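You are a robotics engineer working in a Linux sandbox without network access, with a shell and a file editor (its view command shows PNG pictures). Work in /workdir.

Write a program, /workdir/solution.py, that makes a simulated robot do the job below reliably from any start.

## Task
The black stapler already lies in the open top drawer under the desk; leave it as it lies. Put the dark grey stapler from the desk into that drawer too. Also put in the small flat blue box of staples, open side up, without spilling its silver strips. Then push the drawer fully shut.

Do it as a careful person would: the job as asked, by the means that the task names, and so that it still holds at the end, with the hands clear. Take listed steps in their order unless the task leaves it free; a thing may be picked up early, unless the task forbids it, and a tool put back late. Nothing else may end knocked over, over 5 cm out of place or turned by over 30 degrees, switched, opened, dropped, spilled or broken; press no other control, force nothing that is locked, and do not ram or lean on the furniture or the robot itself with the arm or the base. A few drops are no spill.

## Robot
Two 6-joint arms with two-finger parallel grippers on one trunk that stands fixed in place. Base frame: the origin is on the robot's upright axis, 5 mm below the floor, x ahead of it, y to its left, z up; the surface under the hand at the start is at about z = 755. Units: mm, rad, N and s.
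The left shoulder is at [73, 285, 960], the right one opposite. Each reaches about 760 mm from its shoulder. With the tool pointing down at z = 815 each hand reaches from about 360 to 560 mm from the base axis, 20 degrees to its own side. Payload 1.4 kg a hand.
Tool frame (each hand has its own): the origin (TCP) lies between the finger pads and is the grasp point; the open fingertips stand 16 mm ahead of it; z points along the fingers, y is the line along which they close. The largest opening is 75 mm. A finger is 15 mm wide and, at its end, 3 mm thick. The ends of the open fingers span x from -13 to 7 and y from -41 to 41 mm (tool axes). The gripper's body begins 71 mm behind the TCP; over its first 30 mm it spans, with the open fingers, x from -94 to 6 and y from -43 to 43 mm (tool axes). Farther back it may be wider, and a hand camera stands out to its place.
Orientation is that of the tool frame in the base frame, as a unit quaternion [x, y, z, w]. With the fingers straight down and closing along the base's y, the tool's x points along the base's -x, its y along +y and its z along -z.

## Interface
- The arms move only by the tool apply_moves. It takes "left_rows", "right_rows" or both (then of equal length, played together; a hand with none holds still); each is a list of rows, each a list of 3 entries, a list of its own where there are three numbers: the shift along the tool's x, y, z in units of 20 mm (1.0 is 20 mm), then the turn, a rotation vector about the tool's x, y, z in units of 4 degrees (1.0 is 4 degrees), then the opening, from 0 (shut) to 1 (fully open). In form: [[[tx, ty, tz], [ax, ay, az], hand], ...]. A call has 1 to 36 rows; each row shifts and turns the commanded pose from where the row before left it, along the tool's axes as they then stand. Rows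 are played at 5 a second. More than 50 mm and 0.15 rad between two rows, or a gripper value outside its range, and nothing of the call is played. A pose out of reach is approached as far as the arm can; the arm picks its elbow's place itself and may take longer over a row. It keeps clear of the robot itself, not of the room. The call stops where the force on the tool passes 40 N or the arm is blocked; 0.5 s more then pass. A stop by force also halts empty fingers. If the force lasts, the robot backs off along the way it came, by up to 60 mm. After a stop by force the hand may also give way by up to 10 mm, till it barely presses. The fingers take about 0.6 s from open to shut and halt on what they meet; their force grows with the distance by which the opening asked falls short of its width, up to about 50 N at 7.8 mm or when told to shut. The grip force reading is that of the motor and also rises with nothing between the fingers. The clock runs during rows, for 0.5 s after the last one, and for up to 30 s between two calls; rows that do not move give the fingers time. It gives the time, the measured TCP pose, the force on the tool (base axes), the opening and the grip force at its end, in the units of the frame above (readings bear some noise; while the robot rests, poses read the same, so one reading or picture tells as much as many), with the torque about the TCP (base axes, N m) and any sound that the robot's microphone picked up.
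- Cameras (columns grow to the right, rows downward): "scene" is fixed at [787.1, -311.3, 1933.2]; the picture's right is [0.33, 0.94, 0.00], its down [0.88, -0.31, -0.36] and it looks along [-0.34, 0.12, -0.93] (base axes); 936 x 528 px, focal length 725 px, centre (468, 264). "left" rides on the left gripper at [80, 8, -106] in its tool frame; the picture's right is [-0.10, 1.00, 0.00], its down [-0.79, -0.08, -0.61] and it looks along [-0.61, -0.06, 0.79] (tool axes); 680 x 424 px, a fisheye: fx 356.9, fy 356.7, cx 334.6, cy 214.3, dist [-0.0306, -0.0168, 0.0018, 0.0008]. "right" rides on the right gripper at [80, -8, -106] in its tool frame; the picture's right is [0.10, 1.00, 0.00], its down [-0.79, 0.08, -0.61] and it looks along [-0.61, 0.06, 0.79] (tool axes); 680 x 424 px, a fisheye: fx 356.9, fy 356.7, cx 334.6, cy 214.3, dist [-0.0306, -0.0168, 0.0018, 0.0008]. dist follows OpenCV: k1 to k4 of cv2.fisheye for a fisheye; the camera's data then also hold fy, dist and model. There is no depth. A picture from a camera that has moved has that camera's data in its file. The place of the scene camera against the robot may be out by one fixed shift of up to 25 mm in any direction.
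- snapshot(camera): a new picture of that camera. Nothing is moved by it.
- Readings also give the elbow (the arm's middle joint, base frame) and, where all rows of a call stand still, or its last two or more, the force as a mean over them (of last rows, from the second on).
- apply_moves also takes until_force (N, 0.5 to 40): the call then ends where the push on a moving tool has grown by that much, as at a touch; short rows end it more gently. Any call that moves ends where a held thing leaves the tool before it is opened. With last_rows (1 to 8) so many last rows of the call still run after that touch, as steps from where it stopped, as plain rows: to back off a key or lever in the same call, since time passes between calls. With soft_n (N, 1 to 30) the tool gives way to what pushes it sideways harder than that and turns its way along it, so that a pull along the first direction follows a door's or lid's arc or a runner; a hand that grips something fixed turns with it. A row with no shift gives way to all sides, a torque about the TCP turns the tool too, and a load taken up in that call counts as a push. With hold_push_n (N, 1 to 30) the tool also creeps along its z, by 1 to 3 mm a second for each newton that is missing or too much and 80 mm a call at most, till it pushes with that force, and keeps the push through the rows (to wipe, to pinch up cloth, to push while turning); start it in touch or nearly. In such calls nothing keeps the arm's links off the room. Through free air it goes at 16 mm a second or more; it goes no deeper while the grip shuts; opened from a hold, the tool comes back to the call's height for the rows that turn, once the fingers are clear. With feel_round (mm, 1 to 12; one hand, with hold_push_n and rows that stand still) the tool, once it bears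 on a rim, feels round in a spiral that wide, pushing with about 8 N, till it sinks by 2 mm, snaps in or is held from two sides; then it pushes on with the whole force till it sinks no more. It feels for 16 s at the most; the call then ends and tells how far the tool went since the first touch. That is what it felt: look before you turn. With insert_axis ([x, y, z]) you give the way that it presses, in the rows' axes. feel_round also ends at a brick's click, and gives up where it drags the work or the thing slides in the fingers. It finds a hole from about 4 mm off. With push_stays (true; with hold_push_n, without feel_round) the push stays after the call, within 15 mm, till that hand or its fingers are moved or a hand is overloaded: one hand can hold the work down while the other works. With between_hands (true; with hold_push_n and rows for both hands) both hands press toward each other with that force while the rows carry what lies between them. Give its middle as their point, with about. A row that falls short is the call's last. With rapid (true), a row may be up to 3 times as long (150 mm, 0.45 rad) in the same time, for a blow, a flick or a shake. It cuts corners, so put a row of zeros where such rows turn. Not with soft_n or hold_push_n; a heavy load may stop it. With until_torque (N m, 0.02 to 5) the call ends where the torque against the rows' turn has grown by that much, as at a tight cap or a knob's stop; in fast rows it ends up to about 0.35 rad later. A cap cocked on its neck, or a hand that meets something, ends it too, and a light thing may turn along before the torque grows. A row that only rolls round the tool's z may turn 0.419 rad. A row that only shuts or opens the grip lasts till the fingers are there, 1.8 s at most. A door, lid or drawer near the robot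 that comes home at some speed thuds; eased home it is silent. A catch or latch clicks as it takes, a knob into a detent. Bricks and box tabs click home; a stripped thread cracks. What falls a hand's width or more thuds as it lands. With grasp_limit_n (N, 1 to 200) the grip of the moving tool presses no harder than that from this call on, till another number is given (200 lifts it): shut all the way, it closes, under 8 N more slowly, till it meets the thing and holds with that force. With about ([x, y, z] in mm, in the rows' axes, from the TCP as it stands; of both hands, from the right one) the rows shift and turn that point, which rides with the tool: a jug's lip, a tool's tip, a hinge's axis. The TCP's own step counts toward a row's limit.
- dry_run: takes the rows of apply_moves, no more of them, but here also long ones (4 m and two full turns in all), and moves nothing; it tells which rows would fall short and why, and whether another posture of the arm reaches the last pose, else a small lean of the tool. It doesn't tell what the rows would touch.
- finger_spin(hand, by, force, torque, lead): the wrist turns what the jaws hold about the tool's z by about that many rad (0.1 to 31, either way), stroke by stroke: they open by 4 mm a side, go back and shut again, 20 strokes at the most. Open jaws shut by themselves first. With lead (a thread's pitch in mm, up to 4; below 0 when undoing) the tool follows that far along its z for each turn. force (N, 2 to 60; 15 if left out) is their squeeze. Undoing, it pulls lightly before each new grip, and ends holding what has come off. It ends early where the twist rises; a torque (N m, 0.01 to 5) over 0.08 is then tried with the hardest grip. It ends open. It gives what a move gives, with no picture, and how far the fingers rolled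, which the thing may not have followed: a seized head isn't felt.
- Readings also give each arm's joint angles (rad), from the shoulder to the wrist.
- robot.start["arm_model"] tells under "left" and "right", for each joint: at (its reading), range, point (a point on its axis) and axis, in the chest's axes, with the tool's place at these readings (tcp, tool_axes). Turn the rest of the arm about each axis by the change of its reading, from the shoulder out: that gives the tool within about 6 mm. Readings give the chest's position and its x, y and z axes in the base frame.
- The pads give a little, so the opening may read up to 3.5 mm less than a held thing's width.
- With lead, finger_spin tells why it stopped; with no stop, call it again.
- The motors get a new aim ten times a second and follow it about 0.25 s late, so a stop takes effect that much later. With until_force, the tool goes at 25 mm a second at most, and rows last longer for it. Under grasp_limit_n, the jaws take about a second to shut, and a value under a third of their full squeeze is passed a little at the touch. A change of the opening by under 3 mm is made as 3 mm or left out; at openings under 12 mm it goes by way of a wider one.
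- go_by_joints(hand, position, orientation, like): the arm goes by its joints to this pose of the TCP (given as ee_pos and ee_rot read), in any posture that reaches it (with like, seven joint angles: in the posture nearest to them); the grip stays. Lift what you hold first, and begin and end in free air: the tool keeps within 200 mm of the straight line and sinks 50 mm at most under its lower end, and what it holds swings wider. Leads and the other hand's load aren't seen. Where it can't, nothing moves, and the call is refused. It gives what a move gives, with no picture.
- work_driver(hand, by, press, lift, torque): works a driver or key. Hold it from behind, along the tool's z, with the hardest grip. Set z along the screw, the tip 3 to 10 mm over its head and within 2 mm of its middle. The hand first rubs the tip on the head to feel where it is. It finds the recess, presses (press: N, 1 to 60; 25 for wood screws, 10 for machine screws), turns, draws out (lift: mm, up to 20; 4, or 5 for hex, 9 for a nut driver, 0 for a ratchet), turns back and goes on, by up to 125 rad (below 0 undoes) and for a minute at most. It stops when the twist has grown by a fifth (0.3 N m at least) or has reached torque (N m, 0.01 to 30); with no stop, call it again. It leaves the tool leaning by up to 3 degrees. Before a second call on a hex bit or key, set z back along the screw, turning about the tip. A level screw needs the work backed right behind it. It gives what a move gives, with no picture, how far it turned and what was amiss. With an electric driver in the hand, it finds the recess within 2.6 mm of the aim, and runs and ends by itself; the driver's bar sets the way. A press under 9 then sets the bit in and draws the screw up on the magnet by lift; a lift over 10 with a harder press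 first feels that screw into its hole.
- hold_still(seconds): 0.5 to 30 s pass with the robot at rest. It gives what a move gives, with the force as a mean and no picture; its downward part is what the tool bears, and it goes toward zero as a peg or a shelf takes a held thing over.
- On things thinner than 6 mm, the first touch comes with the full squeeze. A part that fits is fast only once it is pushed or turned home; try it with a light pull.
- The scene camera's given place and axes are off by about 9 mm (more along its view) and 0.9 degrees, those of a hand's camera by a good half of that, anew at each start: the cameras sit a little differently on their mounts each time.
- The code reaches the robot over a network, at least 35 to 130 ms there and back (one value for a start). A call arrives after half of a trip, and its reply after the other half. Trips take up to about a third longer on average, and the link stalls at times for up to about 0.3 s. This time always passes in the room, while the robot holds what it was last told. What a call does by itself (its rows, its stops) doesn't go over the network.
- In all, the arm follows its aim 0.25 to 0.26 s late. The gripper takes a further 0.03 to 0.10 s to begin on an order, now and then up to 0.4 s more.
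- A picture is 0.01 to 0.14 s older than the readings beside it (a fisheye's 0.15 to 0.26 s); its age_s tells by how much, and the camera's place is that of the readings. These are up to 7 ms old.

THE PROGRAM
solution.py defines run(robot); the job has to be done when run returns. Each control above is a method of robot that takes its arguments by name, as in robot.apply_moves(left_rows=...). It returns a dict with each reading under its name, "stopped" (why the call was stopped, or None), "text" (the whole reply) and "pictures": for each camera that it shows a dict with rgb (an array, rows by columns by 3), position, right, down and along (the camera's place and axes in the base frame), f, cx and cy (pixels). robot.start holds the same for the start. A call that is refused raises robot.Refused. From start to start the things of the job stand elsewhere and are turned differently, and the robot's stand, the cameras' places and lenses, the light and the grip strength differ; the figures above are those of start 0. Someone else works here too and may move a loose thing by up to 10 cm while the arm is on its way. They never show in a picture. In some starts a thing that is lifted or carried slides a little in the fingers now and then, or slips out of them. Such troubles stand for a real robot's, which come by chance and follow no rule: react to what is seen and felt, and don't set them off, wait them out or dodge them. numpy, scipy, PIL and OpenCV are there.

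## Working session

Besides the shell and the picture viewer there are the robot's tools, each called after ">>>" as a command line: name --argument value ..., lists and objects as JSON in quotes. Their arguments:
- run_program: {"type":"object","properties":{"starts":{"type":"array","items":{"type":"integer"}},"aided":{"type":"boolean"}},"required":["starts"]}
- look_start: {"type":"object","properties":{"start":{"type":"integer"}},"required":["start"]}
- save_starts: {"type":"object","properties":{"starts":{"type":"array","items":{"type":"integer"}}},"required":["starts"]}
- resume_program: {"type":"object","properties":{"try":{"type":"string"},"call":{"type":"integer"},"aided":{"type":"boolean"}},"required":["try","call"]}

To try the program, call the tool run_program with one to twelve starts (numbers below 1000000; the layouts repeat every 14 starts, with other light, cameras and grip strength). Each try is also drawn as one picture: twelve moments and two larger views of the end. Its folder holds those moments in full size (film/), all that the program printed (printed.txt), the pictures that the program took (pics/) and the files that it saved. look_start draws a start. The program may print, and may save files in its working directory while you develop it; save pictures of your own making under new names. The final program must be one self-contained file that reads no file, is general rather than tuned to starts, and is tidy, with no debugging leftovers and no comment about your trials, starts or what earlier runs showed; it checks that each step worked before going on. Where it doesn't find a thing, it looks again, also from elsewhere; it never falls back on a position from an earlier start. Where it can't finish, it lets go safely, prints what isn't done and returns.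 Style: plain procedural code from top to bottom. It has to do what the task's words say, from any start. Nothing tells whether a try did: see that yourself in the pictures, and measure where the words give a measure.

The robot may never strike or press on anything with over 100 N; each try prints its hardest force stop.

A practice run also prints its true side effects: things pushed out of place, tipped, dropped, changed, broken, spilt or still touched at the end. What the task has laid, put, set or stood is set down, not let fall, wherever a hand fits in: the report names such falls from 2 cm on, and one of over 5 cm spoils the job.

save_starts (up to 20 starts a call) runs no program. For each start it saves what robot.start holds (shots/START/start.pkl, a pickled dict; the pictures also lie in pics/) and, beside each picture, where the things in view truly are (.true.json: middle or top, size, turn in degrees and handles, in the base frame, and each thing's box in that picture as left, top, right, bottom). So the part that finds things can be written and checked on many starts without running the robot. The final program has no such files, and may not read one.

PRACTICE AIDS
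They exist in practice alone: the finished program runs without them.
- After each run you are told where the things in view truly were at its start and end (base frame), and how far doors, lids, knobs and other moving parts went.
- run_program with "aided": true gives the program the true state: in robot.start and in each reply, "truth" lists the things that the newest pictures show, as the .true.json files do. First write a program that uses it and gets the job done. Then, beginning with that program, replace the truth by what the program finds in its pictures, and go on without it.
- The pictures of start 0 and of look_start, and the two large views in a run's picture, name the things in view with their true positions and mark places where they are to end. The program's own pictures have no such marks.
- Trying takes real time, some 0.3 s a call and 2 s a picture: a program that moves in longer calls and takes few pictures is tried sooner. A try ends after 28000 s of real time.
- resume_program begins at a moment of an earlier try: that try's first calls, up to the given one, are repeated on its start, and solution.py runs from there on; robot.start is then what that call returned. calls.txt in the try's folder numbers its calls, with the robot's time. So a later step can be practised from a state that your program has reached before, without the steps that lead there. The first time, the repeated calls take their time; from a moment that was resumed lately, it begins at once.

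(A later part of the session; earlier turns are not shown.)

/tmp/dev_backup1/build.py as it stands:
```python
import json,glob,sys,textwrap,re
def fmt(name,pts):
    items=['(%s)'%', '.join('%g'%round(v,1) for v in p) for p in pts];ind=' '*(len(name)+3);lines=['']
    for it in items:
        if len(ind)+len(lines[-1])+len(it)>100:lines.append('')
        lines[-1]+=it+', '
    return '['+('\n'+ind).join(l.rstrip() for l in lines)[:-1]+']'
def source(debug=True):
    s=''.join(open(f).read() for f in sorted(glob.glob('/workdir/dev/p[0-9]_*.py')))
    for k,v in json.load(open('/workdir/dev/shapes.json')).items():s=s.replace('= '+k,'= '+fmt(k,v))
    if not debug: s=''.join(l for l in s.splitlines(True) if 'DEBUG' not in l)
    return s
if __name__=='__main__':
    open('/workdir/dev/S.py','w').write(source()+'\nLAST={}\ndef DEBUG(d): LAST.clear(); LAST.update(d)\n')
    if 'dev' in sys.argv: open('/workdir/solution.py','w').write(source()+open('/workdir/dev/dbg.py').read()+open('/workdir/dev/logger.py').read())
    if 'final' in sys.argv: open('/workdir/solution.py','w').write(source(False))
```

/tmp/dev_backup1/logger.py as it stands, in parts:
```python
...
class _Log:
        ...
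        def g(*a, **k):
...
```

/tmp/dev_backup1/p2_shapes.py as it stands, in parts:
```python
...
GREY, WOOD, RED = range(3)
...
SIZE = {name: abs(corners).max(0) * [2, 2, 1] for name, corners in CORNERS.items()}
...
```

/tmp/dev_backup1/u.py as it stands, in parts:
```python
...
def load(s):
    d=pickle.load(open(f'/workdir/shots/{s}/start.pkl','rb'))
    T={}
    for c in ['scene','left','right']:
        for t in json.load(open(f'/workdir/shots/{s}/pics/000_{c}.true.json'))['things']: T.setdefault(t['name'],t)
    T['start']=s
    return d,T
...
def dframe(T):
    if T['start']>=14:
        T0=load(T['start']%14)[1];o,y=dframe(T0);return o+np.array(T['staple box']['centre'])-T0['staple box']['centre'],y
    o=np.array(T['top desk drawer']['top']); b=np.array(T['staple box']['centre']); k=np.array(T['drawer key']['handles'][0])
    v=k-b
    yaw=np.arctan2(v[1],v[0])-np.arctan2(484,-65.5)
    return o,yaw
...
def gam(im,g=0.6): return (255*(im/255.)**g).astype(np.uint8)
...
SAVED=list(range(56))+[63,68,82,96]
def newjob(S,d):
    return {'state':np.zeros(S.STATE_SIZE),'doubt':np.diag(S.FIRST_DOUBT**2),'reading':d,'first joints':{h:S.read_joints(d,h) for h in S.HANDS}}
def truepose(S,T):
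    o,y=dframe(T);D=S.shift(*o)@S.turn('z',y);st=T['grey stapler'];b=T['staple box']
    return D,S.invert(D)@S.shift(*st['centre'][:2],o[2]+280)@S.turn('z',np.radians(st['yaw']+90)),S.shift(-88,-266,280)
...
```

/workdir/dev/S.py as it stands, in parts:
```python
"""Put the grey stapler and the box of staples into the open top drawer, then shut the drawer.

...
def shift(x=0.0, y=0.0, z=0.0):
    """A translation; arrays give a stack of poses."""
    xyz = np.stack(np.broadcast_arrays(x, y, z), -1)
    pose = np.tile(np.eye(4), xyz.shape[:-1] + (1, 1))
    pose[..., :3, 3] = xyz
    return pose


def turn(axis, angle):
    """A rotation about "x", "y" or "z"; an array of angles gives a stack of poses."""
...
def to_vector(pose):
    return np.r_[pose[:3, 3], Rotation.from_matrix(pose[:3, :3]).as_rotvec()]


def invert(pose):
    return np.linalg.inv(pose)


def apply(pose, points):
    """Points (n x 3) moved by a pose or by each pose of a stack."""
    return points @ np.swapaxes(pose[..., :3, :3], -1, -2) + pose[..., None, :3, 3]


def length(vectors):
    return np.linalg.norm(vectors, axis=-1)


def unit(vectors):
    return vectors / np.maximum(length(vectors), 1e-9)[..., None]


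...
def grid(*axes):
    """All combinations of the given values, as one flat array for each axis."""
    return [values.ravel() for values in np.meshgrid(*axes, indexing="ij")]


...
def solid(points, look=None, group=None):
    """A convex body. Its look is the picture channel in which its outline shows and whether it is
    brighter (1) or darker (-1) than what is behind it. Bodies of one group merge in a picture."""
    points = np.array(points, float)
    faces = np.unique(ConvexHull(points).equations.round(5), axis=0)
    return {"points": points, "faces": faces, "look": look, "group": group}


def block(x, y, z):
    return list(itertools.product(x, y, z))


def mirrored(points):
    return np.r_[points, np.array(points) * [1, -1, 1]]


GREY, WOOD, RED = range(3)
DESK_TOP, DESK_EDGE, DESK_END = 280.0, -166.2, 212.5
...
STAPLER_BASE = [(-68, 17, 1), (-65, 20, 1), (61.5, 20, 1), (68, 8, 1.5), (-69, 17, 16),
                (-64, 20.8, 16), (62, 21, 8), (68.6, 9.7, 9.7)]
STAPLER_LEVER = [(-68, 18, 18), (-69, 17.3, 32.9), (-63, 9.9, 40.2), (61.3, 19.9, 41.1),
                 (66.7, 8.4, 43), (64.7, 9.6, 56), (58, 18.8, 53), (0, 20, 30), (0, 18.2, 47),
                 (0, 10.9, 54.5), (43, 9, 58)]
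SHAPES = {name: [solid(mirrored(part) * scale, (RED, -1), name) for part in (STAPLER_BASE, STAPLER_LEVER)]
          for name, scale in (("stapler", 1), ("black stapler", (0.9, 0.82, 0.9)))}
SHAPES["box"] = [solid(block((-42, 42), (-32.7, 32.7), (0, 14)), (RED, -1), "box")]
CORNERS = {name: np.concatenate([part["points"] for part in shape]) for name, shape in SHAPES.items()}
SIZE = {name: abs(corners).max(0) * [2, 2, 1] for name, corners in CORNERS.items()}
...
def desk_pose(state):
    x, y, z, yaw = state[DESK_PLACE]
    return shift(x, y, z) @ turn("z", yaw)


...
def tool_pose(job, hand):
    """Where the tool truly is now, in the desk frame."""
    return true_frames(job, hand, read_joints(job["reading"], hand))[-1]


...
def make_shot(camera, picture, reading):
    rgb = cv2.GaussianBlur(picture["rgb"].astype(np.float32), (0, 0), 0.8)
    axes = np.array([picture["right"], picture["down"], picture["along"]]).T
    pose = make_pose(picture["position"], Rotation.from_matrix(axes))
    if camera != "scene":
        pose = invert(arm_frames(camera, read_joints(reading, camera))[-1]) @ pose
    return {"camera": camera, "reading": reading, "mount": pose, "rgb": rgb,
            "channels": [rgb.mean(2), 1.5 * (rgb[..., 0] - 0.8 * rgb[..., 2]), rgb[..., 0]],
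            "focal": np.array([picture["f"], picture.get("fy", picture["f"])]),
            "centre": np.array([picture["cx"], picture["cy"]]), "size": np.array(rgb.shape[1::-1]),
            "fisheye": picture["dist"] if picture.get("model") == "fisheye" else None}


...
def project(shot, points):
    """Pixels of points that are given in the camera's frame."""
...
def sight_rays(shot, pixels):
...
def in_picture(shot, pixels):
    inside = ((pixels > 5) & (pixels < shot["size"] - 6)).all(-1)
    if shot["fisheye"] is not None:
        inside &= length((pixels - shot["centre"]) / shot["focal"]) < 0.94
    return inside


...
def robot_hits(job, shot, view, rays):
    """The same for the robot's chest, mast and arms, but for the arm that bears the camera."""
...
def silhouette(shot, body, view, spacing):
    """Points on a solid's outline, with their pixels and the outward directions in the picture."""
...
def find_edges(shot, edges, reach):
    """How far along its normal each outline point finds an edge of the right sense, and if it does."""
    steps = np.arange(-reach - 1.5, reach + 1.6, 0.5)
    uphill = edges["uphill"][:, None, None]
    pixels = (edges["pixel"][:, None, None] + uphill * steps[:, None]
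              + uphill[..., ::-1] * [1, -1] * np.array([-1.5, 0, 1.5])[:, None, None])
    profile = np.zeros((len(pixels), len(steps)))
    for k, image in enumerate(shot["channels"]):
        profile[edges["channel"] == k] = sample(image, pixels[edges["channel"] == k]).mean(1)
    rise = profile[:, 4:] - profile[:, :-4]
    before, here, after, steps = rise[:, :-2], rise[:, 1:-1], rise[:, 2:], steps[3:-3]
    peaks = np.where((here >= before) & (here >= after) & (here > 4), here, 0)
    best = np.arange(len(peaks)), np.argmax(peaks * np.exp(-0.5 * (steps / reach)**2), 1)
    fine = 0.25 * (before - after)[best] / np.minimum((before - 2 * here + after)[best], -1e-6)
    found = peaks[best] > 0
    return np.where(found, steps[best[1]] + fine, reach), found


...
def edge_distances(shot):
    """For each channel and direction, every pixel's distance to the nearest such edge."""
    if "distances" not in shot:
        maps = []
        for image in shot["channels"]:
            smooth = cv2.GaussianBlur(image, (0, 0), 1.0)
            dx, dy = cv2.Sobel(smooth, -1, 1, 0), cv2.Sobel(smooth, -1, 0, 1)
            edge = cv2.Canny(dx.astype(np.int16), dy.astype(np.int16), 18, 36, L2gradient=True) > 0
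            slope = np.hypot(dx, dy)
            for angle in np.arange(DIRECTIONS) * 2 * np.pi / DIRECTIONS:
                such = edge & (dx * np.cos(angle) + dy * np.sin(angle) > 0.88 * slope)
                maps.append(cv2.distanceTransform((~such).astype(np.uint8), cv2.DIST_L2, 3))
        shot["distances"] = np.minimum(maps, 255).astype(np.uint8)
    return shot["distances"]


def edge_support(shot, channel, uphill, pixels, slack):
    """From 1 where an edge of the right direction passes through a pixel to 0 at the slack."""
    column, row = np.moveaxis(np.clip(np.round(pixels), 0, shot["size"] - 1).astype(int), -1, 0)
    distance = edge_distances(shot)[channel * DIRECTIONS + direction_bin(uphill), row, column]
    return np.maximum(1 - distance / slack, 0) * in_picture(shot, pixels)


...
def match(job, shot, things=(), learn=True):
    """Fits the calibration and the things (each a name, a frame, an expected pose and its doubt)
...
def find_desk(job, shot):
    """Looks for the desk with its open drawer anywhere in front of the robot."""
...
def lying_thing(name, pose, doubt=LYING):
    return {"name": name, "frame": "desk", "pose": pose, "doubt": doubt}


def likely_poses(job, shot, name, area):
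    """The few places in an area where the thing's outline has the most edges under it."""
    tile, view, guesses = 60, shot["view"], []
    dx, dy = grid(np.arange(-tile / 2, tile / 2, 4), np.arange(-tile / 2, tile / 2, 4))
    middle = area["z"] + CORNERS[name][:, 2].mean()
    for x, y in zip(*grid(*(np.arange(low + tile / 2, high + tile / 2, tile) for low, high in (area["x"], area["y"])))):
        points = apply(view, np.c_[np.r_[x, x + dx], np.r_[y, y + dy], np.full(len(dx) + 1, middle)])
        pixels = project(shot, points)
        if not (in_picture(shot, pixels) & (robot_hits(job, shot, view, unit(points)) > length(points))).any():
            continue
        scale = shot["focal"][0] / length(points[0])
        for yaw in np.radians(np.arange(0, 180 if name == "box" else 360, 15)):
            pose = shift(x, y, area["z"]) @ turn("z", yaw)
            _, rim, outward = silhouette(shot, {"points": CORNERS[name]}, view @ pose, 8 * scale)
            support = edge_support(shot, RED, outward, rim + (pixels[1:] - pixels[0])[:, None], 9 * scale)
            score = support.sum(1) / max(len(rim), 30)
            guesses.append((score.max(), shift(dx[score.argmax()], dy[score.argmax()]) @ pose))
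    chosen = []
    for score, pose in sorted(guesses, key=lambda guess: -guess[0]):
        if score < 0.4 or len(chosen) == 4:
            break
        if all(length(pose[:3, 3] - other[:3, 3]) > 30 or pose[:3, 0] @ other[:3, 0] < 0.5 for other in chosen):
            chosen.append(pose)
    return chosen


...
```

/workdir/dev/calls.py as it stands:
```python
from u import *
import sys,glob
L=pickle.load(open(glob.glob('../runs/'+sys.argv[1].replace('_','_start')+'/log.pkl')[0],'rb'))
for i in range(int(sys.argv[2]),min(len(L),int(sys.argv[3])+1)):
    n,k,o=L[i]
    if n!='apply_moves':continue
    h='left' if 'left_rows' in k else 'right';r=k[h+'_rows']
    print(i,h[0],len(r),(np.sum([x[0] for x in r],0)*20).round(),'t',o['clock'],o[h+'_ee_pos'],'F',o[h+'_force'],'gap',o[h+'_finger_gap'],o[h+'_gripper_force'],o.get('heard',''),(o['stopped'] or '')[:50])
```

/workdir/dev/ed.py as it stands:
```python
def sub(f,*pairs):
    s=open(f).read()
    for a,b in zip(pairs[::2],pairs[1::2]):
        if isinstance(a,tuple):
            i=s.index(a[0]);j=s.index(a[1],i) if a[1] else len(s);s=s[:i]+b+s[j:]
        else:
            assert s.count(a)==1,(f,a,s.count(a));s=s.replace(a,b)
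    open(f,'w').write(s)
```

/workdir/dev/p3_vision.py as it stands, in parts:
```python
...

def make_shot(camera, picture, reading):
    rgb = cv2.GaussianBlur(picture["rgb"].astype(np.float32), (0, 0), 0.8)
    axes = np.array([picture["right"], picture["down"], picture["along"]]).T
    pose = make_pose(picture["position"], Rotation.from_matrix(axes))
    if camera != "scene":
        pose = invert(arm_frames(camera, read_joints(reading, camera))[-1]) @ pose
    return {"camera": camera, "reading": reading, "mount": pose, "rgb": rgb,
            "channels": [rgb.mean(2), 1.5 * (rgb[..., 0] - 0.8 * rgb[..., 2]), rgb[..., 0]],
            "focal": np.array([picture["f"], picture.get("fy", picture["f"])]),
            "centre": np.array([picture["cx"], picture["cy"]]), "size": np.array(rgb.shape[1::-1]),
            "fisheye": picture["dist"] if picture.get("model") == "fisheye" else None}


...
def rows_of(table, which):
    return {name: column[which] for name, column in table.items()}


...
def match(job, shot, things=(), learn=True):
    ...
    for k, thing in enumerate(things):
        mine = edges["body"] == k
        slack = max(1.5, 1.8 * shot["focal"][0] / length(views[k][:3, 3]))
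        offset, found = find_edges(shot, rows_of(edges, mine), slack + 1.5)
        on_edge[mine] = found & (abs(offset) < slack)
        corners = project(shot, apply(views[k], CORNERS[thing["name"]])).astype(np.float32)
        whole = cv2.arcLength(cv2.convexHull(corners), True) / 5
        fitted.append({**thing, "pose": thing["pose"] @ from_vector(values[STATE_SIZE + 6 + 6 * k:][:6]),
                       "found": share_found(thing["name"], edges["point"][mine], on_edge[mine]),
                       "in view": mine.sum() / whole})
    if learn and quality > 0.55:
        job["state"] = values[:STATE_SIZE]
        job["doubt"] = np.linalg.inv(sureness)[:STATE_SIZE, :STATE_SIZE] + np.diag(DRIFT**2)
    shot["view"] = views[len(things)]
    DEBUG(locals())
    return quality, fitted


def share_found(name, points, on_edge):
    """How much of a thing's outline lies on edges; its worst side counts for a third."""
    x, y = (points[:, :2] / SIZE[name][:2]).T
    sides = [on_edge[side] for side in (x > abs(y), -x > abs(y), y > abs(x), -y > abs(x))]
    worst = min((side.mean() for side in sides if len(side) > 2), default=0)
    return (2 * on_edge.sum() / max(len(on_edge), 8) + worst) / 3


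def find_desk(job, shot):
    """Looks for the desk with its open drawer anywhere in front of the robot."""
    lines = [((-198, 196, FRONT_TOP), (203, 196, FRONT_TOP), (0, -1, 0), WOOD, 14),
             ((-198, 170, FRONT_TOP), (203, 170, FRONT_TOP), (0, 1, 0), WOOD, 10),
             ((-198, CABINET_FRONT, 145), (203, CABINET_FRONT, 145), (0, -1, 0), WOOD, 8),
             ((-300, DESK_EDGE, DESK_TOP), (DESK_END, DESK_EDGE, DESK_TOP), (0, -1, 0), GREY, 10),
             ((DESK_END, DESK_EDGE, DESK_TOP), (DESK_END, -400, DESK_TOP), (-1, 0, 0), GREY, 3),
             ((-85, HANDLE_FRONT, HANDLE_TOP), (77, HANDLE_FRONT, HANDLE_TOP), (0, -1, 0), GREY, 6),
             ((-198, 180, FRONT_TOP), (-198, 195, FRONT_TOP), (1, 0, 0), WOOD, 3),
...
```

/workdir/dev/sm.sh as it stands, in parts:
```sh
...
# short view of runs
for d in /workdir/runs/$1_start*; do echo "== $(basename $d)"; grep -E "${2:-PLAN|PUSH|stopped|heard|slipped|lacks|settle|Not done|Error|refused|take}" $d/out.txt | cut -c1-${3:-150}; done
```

View /workdir/dev/v.png

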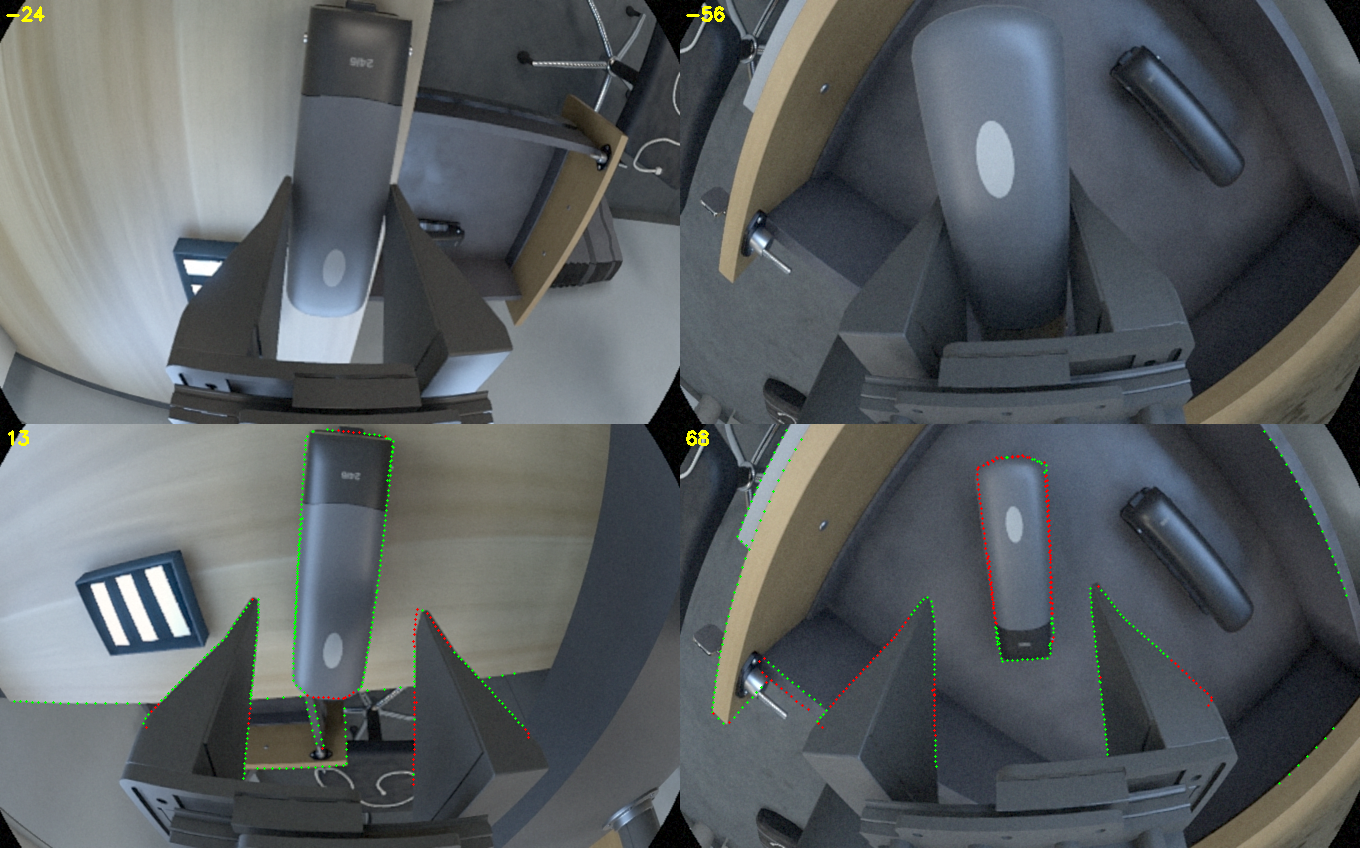

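```bash
cd /workdir/dev && cat > t.py <<'E'
from u import *
import glob,re
np.set_printoptions(precision=0)
for f in sorted(glob.glob('../runs/011_*/log.pkl'))[1::2]:
    L=pickle.load(open(f,'rb'));txt=open(f[:-7]+'out.txt').read()
    for m in re.finditer(r'(\d+) touch_down (\w+) \[.*?, .*?, (.*?),.*gap (\S+)',txt):
        n,h=int(m[1]),m[2];t=max(int(x) for x in re.findall(r'(\d+) travel',txt[:m.start()]))
        c=[L[i][2] for i in range(t,n+1) if L[i][0]=='apply_moves'];z0=c[-2][h+'_ee_pos'][2]
        print(f[17:20],h[0],m[3][:3],m[4][:2],' '.join('%.0f:%.0f'%(o[h+'_ee_pos'][2]-z0,o[h+'_force'][2]) for o in c))
E
python3 t.py
```

```text
101 r 295 65 110:0 85:1 69:1 32:2 7:-0 3:3 1:7 0:13 1:4
101 r 16. 40 140:1 86:2 42:4 18:6 12:3 8:3 3:-2 0:5 0:5 0:-3
101 r 294 74 67:-2 47:2 25:1 11:1 7:2 1:1 0:5 1:1
101 r 16. 64 140:4 136:-1 82:3 37:3 14:4 9:8 4:5 0:5 0:7 1:-2
103 r 295 66 110:1 86:2 67:1 63:2 29:1 5:3 0:3 0:11 1:1
103 r 16. 40 130:1 127:-2 77:3 30:2 7:4 3:3 1:4 0:11 1:-3
103 r 296 75 62:-1 48:1 26:1 10:3 6:2 0:3 0:4 1:1
103 r 296 64 45:-1 27:1 9:1 7:2 6:7 6:12 3:13 0:14 0:18 0:14
103 l 295 75 70:-1 44:2 28:2 19:1 14:2 7:1 3:1 0:3 0:4 0:3
103 l 16. 64 129:-1 73:3 29:4 6:4 1:8 0:8 0:-2
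105 r 295 65 111:2 87:2 69:1 31:2 8:3 3:1 0:5 0:7 1:2
105 r 16. 40 131:1 77:2 32:3 7:4 3:3 0:4 0:6 1:-3
105 r 295 74 66:-2 45:2 25:1 9:1 4:3 0:3 0:7 0:2
105 r 16. 64 135:1 129:4 79:3 30:4 9:7 5:4 1:5 0:7 1:-3
107 r 289 66 113:-1 85:2 67:1 62:3 29:2 4:2 0:4 0:7 1:1
107 r 16. 39 137:1 129:-1 78:2 31:2 9:2 4:4 1:-0 0:9 1:-6
107 r 295 74 64:-2 45:4 23:1 5:2 2:2 0:5 0:7 0:3
107 r 16. 64 134:5 128:4 77:4 31:8 8:5 4:4 1:4 0:10 1:-3
109 r 296 66 107:-0 86:2 69:2 66:2 32:3 8:2 3:2 0:7 0:15 1:3
109 r 16. 40 133:2 76:2 30:2 8:6 3:2 1:4 0:10 1:-4
109 r 295 74 60:-2 45:2 23:2 7:2 3:2 1:5 0:8 0:3
109 r 16. 64 128:1 124:2 70:3 27:4 4:6 1:6 0:8 1:-2
111 r 295 66 111:2 84:2 67:2 61:1 28:3 4:2 0:4 0:10 0:-1
111 r 16. 39 134:1 78:2 32:2 9:3 4:3 -0:3 0:7 1:-6
111 r 296 74 61:-2 44:1 25:2 24:2 7:2 3:2 0:5 0:9 0:4
111 r 16. 64 135:2 81:-1 33:4 10:4 5:7 0:8 0:8 0:-3
```

```bash
cd /workdir/dev
python3 - <<'E'
from ed import sub
sub('p2_shapes.py','GREY, WOOD, RED = range(3)','GREY, WOOD, RED, EITHER_WAY = range(4)',
('SHAPES = {name:','CORNERS = '),'''STAPLER_FORMS = {"stapler": np.eye(4), "black stapler": np.diag([0.9, 0.82, 0.9, 1]),
                 "stapler on its left side": shift(0, -29, 21) @ turn("x", -np.pi / 2),
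                 "stapler on its right side": shift(0, 29, 21) @ turn("x", np.pi / 2)}
SHAPES = {name: [solid(apply(form, mirrored(STAPLER_BASE)), (RED, -1), name),
                 solid(apply(form, mirrored(STAPLER_LEVER)), (EITHER_WAY, -1), name)]
          for name, form in STAPLER_FORMS.items()}
SHAPES["box"] = [solid(block((-42, 42), (-32.7, 32.7), (0, 14)), (RED, -1), "box")]
''')
sub('p3_vision.py','rgb[..., 2]), rgb[..., 0]],','rgb[..., 2]), rgb[..., 0], rgb.mean(2)],',
'    rise = profile[:, 4:] - profile[:, :-4]\n','    rise = profile[:, 4:] - profile[:, :-4]\n    rise = np.where(edges["channel"][:, None] == EITHER_WAY, abs(rise), rise)\n',
'        for image in shot["channels"]:\n            smooth','        for channel, image in enumerate(shot["channels"]):\n            smooth',
'''                such = edge & (dx * np.cos(angle) + dy * np.sin(angle) > 0.88 * slope)
''','''                rise = dx * np.cos(angle) + dy * np.sin(angle)
                such = edge & ((abs(rise) if channel == EITHER_WAY else rise) > 0.88 * slope)
''')
E
python3 build.py; cat >> u.py <<'E'
def looks(S,pattern):
    """yields (tag, job, shot, dbg, true poses in desk frame)"""
    import glob
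    for f in sorted(glob.glob('/workdir/runs/'+pattern+'/log.pkl')):
        L=pickle.load(open(f,'rb'));rd=L[0][2]
        for i,(n,k,o) in enumerate(L):
            if n=='apply_moves' and 'refused' not in o:rd=o
            if 'dbg' not in o:continue
            job=newjob(S,L[0][2]);job.update(reading=rd,state=o['dbg']['state'].copy(),doubt=o['dbg']['doubt'].copy(),things=dict(o['dbg']['known']),held=None)
            T=o.get('truth') or []
            if isinstance(T,dict):T=T.get('things',[])
            P={}
            for t in T:
                nm={'grey stapler':'stapler','staple box':'box','black stapler':'black stapler'}.get(t['name'])
                if nm:P[nm]=S.invert(S.desk_pose(job['state']))@S.shift(*t['centre'])@S.shift(z=-(7 if nm=='box' else 16))@S.turn('z',np.radians(t['yaw']+(0 if nm=='box' else 90)))
            cam=k['camera']
            yield f.split('/')[-2].replace('start','')+' %d'%i,job,(lambda cam=cam,o=o,rd=rd:S.make_shot(cam,o['pictures'][cam],rd)),o['dbg'],P
E
cat > t_fit.py <<'E'
from u import *
import S,glob,sys
from multiprocessing import Pool
def one(p):
    R=[]
    for tag,job,mk,dbg,P in looks(S,p):
        shot=None
        for nm in ('stapler','box'):
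            if nm not in P or nm not in job['things']:continue
            z=P[nm][2,3];area='drawer' if abs(z)<12 else 'desk' if abs(z-280)<12 else None
            if not area:continue
            shot=shot or mk();pose=job['things'][nm]
            f=S.match(job,shot,[S.lying_thing(nm,pose)],learn=False)[1][0]
            if f['in view']>.6:R.append((nm,area,shot['camera']=='scene',f['found'],f['in view'],tag))
    return R
R=sum(Pool(2).map(one,[f.split('/')[-1] for f in sorted(glob.glob('../runs/'+sys.argv[1]))],1),[])
for k in sorted({r[:3] for r in R}):
    v=sorted((round(r[3],2),r[5]) for r in R if r[:3]==k);print(k,len(v),np.percentile([x[0] for x in v],[5,25,50]),[(float(a),b) for a,b in v[:4]])
E
time OMP_NUM_THREADS=1 python3 t_fit.py '01[01]_*'
```

```text
('box', 'desk', False) 106 [1. 1. 1.] [(1.0, '010_10 10'), (1.0, '010_10 41'), (1.0, '010_10 43'), (1.0, '010_10 45')]
('box', 'desk', True) 20 [0.67 0.74 1.  ] [(0.61, '011_103 7'), (0.67, '011_100 6'), (0.67, '011_106 8'), (0.68, '010_8 13')]
('box', 'drawer', False) 40 [0.59 0.72 0.84] [(0.47, '011_109 68'), (0.56, '011_109 70'), (0.59, '011_101 74'), (0.61, '011_108 67')]
('stapler', 'desk', False) 85 [0.65 0.81 0.89] [(0.49, '011_111 10'), (0.5, '011_111 8'), (0.63, '010_6 34'), (0.63, '011_110 8')]
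('stapler', 'desk', True) 26 [0.51 0.66 0.77] [(0.47, '011_102 5'), (0.5, '011_102 6'), (0.54, '010_6 4'), (0.56, '010_6 5')]
('stapler', 'drawer', False) 87 [0.36 0.52 0.64] [(0.18, '010_5 79'), (0.24, '010_10 70'), (0.31, '010_6 64'), (0.35, '010_4 43')]
real	1m58.794s
user	3m44.930s
sys	0m7.475s
```

```bash
cd /workdir/dev && cat > refit.py <<'E'
from u import *
import S,sys
# refit.py name run call run call ...: crops with fresh fits
nm=sys.argv[1];ims=[]
for r,c in zip(sys.argv[2::2],sys.argv[3::2]):
    for tag,job,mk,dbg,P in looks(S,r.replace('_','_start')):
        if tag!=r+' '+c:continue
        shot=mk();f=S.match(job,shot,[S.lying_thing(nm,job['things'][nm])],learn=False)[1][0];L=S.LAST
        px=L['edges']['pixel'][L['edges']['body']==0];ok=L['on_edge'][L['edges']['body']==0];m=(px.min(0)+px.max(0))/2;k=250/np.ptp(px,axis=0).max()
        im=cv2.warpAffine(gam(shot['rgb'][...,::-1].clip(0,255),.6),np.array([[k,0,170-k*m[0]],[0,k,170-k*m[1]]]),(340,340))
        for u,o in zip((px-m)*k+170,ok):cv2.circle(im,tuple(u.round().astype(int).tolist()),1,(0,255,0) if o else (0,0,255),-1)
        ims.append(cv2.putText(im,tag+' %.2f'%f['found'],(5,20),0,.6,(0,255,255),1))
cv2.imwrite('v.png',grid(ims,4))
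E
OMP_NUM_THREADS=1 python3 refit.py stapler 010_5 79 010_10 70 010_6 64 010_4 43 011_111 10 010_6 34 011_110 8 011_102 5; cp v.png v2.png;  OMP_NUM_THREADS=1 python3 refit.py box 011_109 68 011_109 70 011_101 74 011_103 7; python3 -c "
import cv2,numpy as np;cv2.imwrite('v.png',np.vstack([cv2.imread('v2.png'),cv2.imread('v.png')]))"
```

```text
(no output)
```

View /workdir/dev/v.png

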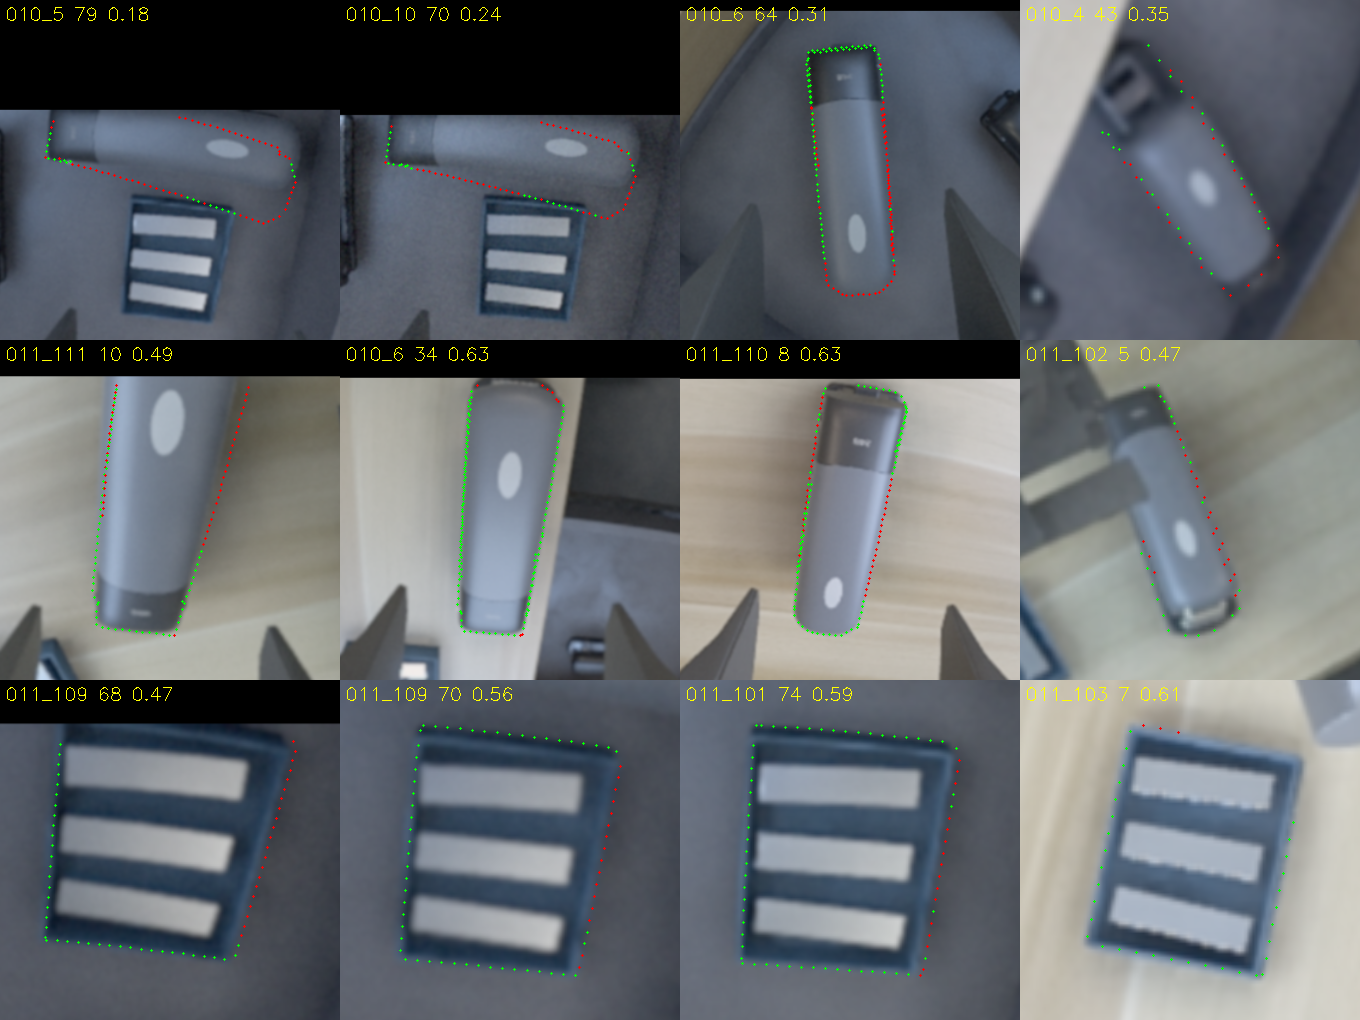

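```bash
cd /workdir/dev && cat > t.py <<'E'
from u import *
import S
from scipy.optimize import least_squares
D=[]
for tag,job,mk,dbg,P in looks(S,'01[01]_*'):
    F=dbg['fitted']
    if len(F)==1 and F[0]['name']=='stapler' and F[0]['frame']=='desk' and F[0]['found']>.93:
        shot=mk();f=S.match(job,shot,dbg['things'],learn=False)[1][0];V=shot['view']@f['pose']
        c=S.project(shot,S.apply(V,np.array([[36,0,57.]])))[0]
        if not 45<c[1]<400:continue
        roi=S.project(shot,S.apply(V,np.array([[12,-9,56],[58,-9,57],[58,9,57],[12,9,56.]])))
        m=cv2.fillPoly(np.zeros(shot['size'][::-1],np.uint8),[roi.round().astype(np.int32)],1);g=shot['channels'][0]
        t=(np.percentile(g[m>0],40)+np.percentile(g[m>0],92))/2
        cs=max(cv2.findContours(((g>t)*m).astype(np.uint8),0,1)[0],key=cv2.contourArea)
        e=cv2.fitEllipse(cs)
        if abs(cv2.contourArea(cs)/(np.pi*e[1][0]*e[1][1]/4)-1)>.03:continue
        D.append((shot,V,cs[:,0].astype(float)))
print(len(D))
def res(p):
    R=[]
    for shot,V,c in D:
        W=S.invert(V);r=S.sight_rays(shot,c)@W[:3,:3].T;o=W[:3,3]
        n=np.array([-p[4],0,1]);X=o+r*(((np.array([p[0],0,p[1]])-o)@n)/(r@n))[:,None]
        R.append((np.hypot((X[:,0]-p[0])/p[2],(X[:,1]-X[:,1].mean())/p[3])-1)*np.sqrt(p[2]*p[3]))
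        if show:print(o.round(),X.mean(0).round(1),np.ptp(X,axis=0).round(1)) if len(R)%4==0 else 0
    return np.concatenate(R)
show=0;o=least_squares(res,[36,57,11,5,0],loss='soft_l1');print(o.x,np.std(o.fun));show=1;res(o.x)
E
OMP_NUM_THREADS=1 python3 t.py
```

```text
43
[28.14 57.31 10.15  4.37  0.05] 0.33719696127895454
[141.   1. 177.] [28.8  0.1 57.3] [19.8  9.   1. ]
[ 77.   9. 192.] [29.  -0.3 57.4] [20.1  9.   1. ]
[100.   4. 217.] [28.5 -0.  57.3] [20.6  9.2  1. ]
[105.   4. 236.] [28.1  0.2 57.3] [20.4  9.   1. ]
[-80. -13. 229.] [28.5 -0.1 57.3] [21.   9.1  1.1]
[128.   6. 213.] [28.  -0.3 57.3] [20.2  8.9  1. ]
[ 84.   8. 208.] [28.5 -0.3 57.3] [20.1  8.9  1. ]
[-52.   7. 204.] [29.  -0.  57.4] [20.2  8.8  1. ]
[106.   9. 192.] [28.3 -0.2 57.3] [20.5  9.3  1. ]
[110.  13. 238.] [27.3  0.2 57.3] [20.5  9.5  1. ]/workdir/dev/t.py:24: RuntimeWarning: invalid value encountered in sqrt
  R.append((np.hypot((X[:,0]-p[0])/p[2],(X[:,1]-X[:,1].mean())/p[3])-1)*np.sqrt(p[2]*p[3]))
```

```bash
cd /workdir/dev && python3 - <<'E'
from ed import sub
sub('p2_shapes.py','''(0, 14)), (RED, -1), "box")]
''','''(0, 14)), (EITHER_WAY, -1), "box")]
LABEL = solid([(28.3 + 10.4 * np.cos(angle), 4.7 * np.sin(angle), z)
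               for angle in np.arange(12) * np.pi / 6 for z in (57.2, 57.4)], (GREY, 1))
SHAPES["stapler"].append(LABEL)
''')
sub('p3_vision.py','share_found(thing["name"], edges["point"][mine], on_edge[mine])','share_found(thing["name"], rows_of(edges, mine), on_edge[mine])',
('def share_found','def find_desk'),'''def share_found(name, edges, on_edge):
    """How much of a thing's outline lies on edges. Its worst side and its label count most."""
    x, y = (edges["point"][:, :2] / SIZE[name][:2]).T
    label = edges["channel"] == GREY
    sides = [on_edge[side & ~label] for side in (x > abs(y), -x > abs(y), y > abs(x), -y > abs(x))]
    worst = min((side.sum() + 1) / (len(side) + 1) for side in sides)
    share = (2 * on_edge.sum() / max(len(on_edge), 8) + worst) / 3
    return 0.6 * share + 0.4 * on_edge[label].mean() if label.sum() > 3 else share


''',
'rgb[..., 0], rgb.mean(2)],','rgb[..., 0], rgb @ MIX],',
'def make_shot','MIX = np.float32([1.7, 0, -0.7])\n\n\ndef make_shot')
sub('t_fit.py','def one(p):','S.MIX=np.float32(eval(sys.argv[2]))\ndef one(p):')
E
python3 build.py; for m in "1,0,0" "1.7,0,-0.7" "2.2,0,-1.4"; do echo $m; OMP_NUM_THREADS=1 python3 t_fit.py '011_*' $m; done
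```

```text
1,0,0
('box', 'desk', False) 70 [1. 1. 1.] [(1.0, '011_100 41'), (1.0, '011_100 43'), (1.0, '011_100 45'), (1.0, '011_100 9')]
('box', 'desk', True) 11 [0.69 0.71 0.81] [(0.69, '011_103 7'), (0.7, '011_100 6'), (0.71, '011_107 6'), (0.72, '011_106 8')]
('box', 'drawer', False) 24 [0.53 0.64 0.83] [(0.42, '011_109 68'), (0.52, '011_109 70'), (0.59, '011_101 74'), (0.61, '011_100 69')]
('stapler', 'desk', False) 53 [0.88 0.95 0.98] [(0.85, '011_107 9'), (0.87, '011_107 13'), (0.88, '011_101 10'), (0.88, '011_107 11')]
('stapler', 'desk', True) 16 [0.78 0.89 0.93] [(0.77, '011_102 5'), (0.78, '011_102 6'), (0.85, '011_110 4'), (0.85, '011_110 5')]
('stapler', 'drawer', False) 55 [0.6  0.77 0.81] [(0.23, '011_111 68'), (0.49, '011_100 69'), (0.57, '011_103 105'), (0.61, '011_104 68')]
1.7,0,-0.7
('box', 'desk', False) 70 [1. 1. 1.] [(1.0, '011_100 41'), (1.0, '011_100 43'), (1.0, '011_100 45'), (1.0, '011_100 9')]
('box', 'desk', True) 11 [1. 1. 1.] [(1.0, '011_100 6'), (1.0, '011_102 6'), (1.0, '011_103 7'), (1.0, '011_104 6')]
('box', 'drawer', False) 24 [0.87 0.96 1.  ] [(0.85, '011_103 105'), (0.86, '011_110 70'), (0.92, '011_100 69'), (0.92, '011_109 70')]
('stapler', 'desk', False) 53 [0.89 0.95 0.98] [(0.87, '011_105 5'), (0.88, '011_101 10'), (0.89, '011_107 9'), (0.89, '011_110 8')]
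('stapler', 'desk', True) 16 [0.85 0.91 0.95] [(0.84, '011_102 5'), (0.85, '011_102 6'), (0.85, '011_110 4'), (0.85, '011_110 5')]
('stapler', 'drawer', False) 55 [0.57 0.69 0.78] [(0.23, '011_111 68'), (0.46, '011_103 105'), (0.48, '011_100 69'), (0.61, '011_104 68')]
2.2,0,-1.4
('box', 'desk', False) 70 [1. 1. 1.] [(1.0, '011_100 41'), (1.0, '011_100 43'), (1.0, '011_100 45'), (1.0, '011_100 9')]
('box', 'desk', True) 11 [1. 1. 1.] [(1.0, '011_100 6'), (1.0, '011_102 6'), (1.0, '011_103 7'), (1.0, '011_104 6')]
('box', 'drawer', False) 24 [0.97 1.   1.  ] [(0.89, '011_109 70'), (0.97, '011_107 71'), (1.0, '011_100 67'), (1.0, '011_100 69')]
('stapler', 'desk', False) 53 [0.9  0.95 0.98] [(0.86, '011_105 5'), (0.88, '011_107 9'), (0.89, '011_110 8'), (0.9, '011_101 10')]
('stapler', 'desk', True) 16 [0.85 0.92 0.95] [(0.84, '011_102 5'), (0.85, '011_102 6'), (0.89, '011_110 4'), (0.9, '011_110 5')]
('stapler', 'drawer', False) 55 [0.56 0.65 0.72] [(0.1, '011_111 68'), (0.5, '011_100 69'), (0.54, '011_103 105'), (0.57, '011_104 68')]
```

```bash
cd /workdir/dev && python3 - <<'E'
from ed import sub
sub('p2_shapes.py','(0, 14)), (EITHER_WAY, -1), "box")]','(0, 14)), (WOOD, -1), "box")]',
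('SHAPES = {name: [solid','          for name, form'),'''SHAPES = {name: [solid(apply(form, mirrored(STAPLER_LEVER)), (EITHER_WAY, -1), name),
                 solid(apply(form, mirrored(STAPLER_BASE)), (RED, -1), name)]
''')
sub('p3_vision.py','rgb[..., 0], rgb @ MIX],','rgb[..., 0], rgb[..., 0]],','MIX = np.float32([1.7, 0, -0.7])\n\n\n','')
sub('t_fit.py','S.MIX=np.float32(eval(sys.argv[2]))\n','')
E
python3 build.py; cat > t_hand.py <<'E'
from u import *
import S,glob,sys
from multiprocessing import Pool
deg=np.array([1,1,1,57.3,57.3,57.3])
def one(p):
    out='';last=-9
    for tag,job,mk,dbg,P in looks(S,p):
        if not dbg['things'] or dbg['things'][0]['frame']!='tool':continue
        i=int(tag.split()[1])
        if i-last<6:continue
        last=i;t=dbg['things'][0];nm=t['name'];shot=mk()
        fits=[S.match(job,shot,[{**t,'pose':t['pose']@S.shift(z=-d),'doubt':np.array([6,1,5,.04,.12,.02])}],learn=False)[1][0] for d in ((0,13,26,39) if nm!='box' else (0,))]
        f=max(fits,key=lambda f:f['found']);v=S.to_vector(S.invert(t['pose'])@f['pose'])*deg
        tz=(S.tool_pose(job,shot['camera'])@t['pose'])[2,3]-P[nm][2,3] if nm in P else np.nan
        out+=f"{tag} {nm[0]} x%.0f z%.0f r%.0f p%.0f "%tuple(v[[0,2,3,4]])+' '.join('%.0f'%(100*f['found']) for f in fits)+' tz%.0f | '%tz
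    return out
print('\n'.join(Pool(2).map(one,[f.split('/')[-1] for f in sorted(glob.glob('../runs/'+sys.argv[1]))],1)))
E
OMP_NUM_THREADS=1 python3 t_hand.py '01[01]_*'
```

```text
010_10 23 s x1 z-0 r0 p-2 84 86 19 14 tz-3 | 010_10 55 b x0 z1 r1 p1 100 tz1 | 
010_11 25 s x-0 z1 r1 p-1 89 88 29 17 tz-2 | 010_11 56 b x0 z0 r-0 p-0 100 tz2 | 
010_4 23 s x-1 z-7 r1 p-8 39 57 34 45 tz8 | 010_4 55 b x0 z0 r-0 p-1 69 tz1 | 
010_5 32 s x-1 z-4 r3 p0 88 89 87 15 tz-2 | 010_5 63 b x-1 z0 r-0 p-1 100 tz0 | 
010_6 23 s x0 z1 r1 p-0 93 94 17 18 tz-0 | 010_6 51 s x-1 z2 r-1 p-1 86 82 40 7 tz-1 | 010_6 82 b x-2 z-3 r0 p4 73 tz6 | 
010_7 23 s x0 z-1 r1 p-2 92 91 93 13 tz-3 | 010_7 55 b x0 z0 r0 p-1 100 tz-0 | 
010_8 30 s x0 z0 r0 p-2 91 90 13 11 tz-7 | 010_8 61 b x3 z-0 r-0 p-1 100 tz-1 | 
010_9 23 s x0 z0 r1 p-0 85 85 84 12 tz-6 | 010_9 54 b x0 z-0 r-0 p-1 100 tz1 | 
011_100 24 s x-1 z1 r1 p-1 92 92 63 20 tz-3 | 011_100 54 b x1 z-0 r-0 p-1 100 tz-1 | 
011_101 25 s x1 z2 r0 p-0 89 89 46 15 tz-7 | 011_101 57 b x-1 z0 r-0 p-1 100 tz-6 | 
011_102 24 s x-2 z-37 r1 p-1 37 91 94 86 tz39 | 011_102 56 s x1 z-3 r-0 p-2 92 93 93 10 tz3 | 011_102 86 b x2 z-0 r-0 p-0 65 tz1 | 
011_103 25 s x0 z-0 r-0 p1 76 75 66 23 tz-1 | 011_103 56 b x1 z-4 r-0 p-3 100 tz6 | 011_103 91 b x-1 z-2 r0 p2 98 tz-0 | 
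011_104 23 s x-2 z1 r0 p-0 93 93 18 15 tz-2 | 011_104 52 s x1 z1 r1 p-3 86 86 16 15 tz-2 | 011_104 85 b x3 z0 r0 p-2 61 tz3 | 
011_105 23 s x1 z-0 r1 p-1 88 89 88 10 tz-3 | 011_105 53 b x1 z0 r0 p-1 100 tz-1 | 
011_106 44 s x1 z-2 r1 p0 87 89 90 20 tz1 | 011_106 73 b x2 z-11 r-0 p-6 100 tz11 | 
011_107 24 s x0 z0 r0 p0 93 93 82 16 tz-7 | 011_107 55 b x1 z-1 r-0 p-1 100 tz0 | 
011_108 22 s x-1 z-0 r0 p-1 93 92 91 18 tz0 | 011_108 53 b x-1 z-0 r-0 p-0 100 tz3 | 
011_109 25 s x1 z-0 r1 p-2 87 86 77 17 tz-4 | 011_109 55 b x1 z-5 r-0 p-3 100 tz5 | 
011_110 22 s x-3 z1 r1 p2 82 78 19 19 tz-2 | 011_110 54 b x1 z-0 r-0 p-1 97 tz-0 | 
011_111 22 s x3 z2 r2 p0 70 70 11 10 tz-4 | 011_111 53 b x1 z1 r-0 p-1 100 tz-2 | 
```

```bash
cd /workdir/dev
python3 - <<'E'
from ed import sub
sub('p4_find.py',('def likely_poses','    chosen = []'),'''def likely_poses(job, shot, name, area):
    """The few places in an area where the thing's outline has the most edges under it."""
    tile, view, guesses = 60, shot["view"], []
    tiles = grid(*(np.arange(low, high, tile) + tile / 2 for low, high in (area["x"], area["y"])))
    dx, dy = grid(np.arange(-tile / 2, tile / 2, 4), np.arange(-tile / 2, tile / 2, 4))
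    middle = area["z"] + CORNERS[name][:, 2].mean()
    hull = {**SHAPES[name][0], "points": CORNERS[name]}
    for x, y in zip(*tiles):
        points = apply(view, np.c_[np.r_[x, x + dx], np.r_[y, y + dy], np.full(len(dx) + 1, middle)])
        pixels = project(shot, points)
        unhidden = robot_hits(job, shot, view, unit(points)) > length(points)
        if not (in_picture(shot, pixels) & unhidden).any():
            continue
        scale, offsets = shot["focal"][0] / length(points[0]), (pixels[1:] - pixels[0])[:, None]
        for yaw in np.radians(np.arange(0, 180 if name == "box" else 360, 15)):
            pose = shift(x, y, area["z"]) @ turn("z", yaw)
            _, rim, outward = silhouette(shot, hull, view @ pose, 8 * scale)
            support = edge_support(shot, hull["look"][0], outward, rim + offsets, 9 * scale)
            score = support.sum(1) / max(len(rim), 30)
            if name == "stapler":
                _, rim, outward = silhouette(shot, LABEL, view @ pose, 6 * scale)
                score += edge_support(shot, GREY, -outward, rim + offsets, 9 * scale).sum(1) / 16
            guesses.append((score.max(), shift(dx[score.argmax()], dy[score.argmax()]) @ pose))
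''')
E
python3 build.py; cat > t_search.py <<'E'
from u import *
import S,glob,sys,time
from multiprocessing import Pool
def test(tag,job,shot,P,areas):
    R=[]
    for area in areas:
        for nm in ('stapler','stapler on its left side','box')+(('black stapler',) if area['z']==0 else ()):
            for pose in S.likely_poses(job,shot,nm,area):
                f=S.match(job,shot,[S.lying_thing(nm,pose)],learn=False)[1][0]
                on=[n for n in P if S.length(P[n][:3,3]-f['pose'][:3,3])<45];on=on[0] if on else 'nothing'
                if on==nm:on='RIGHT' if S.length(P[nm][:2,3]-f['pose'][:2,3])<22 and (nm!='stapler' or P[nm][:3,0]@f['pose'][:3,0]>.98) and abs(P[nm][:3,0]@f['pose'][:3,0])>.98 else 'off'
                R.append((nm,area['z'],shot['camera']=='scene',on,f['found'],f['in view'],tag,f['pose'][:2,3].round().tolist()))
    return R
def one(p):
    R=[]
    if isinstance(p,int):
        d,T=load(p);job=newjob(S,d);D,st,bx=truepose(S,T);P={'stapler':st,'box':bx,'black stapler':S.shift(73,-17)@S.turn('z',-np.pi/2)}
        sh={c:S.make_shot(c,d['pictures'][c],d) for c in('right','left','scene')};S.find_desk(job,sh['scene'])
        for c in sh:S.match(job,sh[c])
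        for c in sh:R+=test(f'{p} {c}',job,sh[c],P,(S.ON_DESK,S.IN_DRAWER))
        return R
    for k,(tag,job,mk,dbg,P) in enumerate(looks(S,p)):
        if dbg['things'] or int(tag.split()[1])<12 or job['state'][4]>50:continue
        shot=mk();S.match(job,shot);P.setdefault('black stapler',S.shift(73,-17)@S.turn('z',-np.pi/2))
        R+=test(tag,job,shot,P,(S.ON_DESK,S.IN_DRAWER))
    return R
if len(sys.argv)>1:
    R=sum(Pool(2).map(one,SAVED[::2]+[f.split('/')[-1] for f in sorted(glob.glob('../runs/'+sys.argv[1]))],1),[]);pickle.dump(R,open('search.pkl','wb'))
R=[r for r in pickle.load(open('search.pkl','rb')) if r[5]>.6]
for k in sorted({r[:4] for r in R}):
    B={}
    for r in R:
        if r[:4]==k and r[4]>B.get(r[6],(0,))[0]:B[r[6]]=(round(float(r[4]),2),r[6])
    v=sorted(B.values(),reverse=k[3]!='RIGHT');print(k[0][:12],int(k[1]),'sc' if k[2] else 'h',k[3],len(v),[x[0] for x in v[:5]],v[len(v)//2][0],v[0][1])
E
time OMP_NUM_THREADS=1 python3 t_search.py '011_*'
```

```text
Still running in the background as job /tmp/bash_jobs.1000/77b36a92d964 (pid 4116).
```

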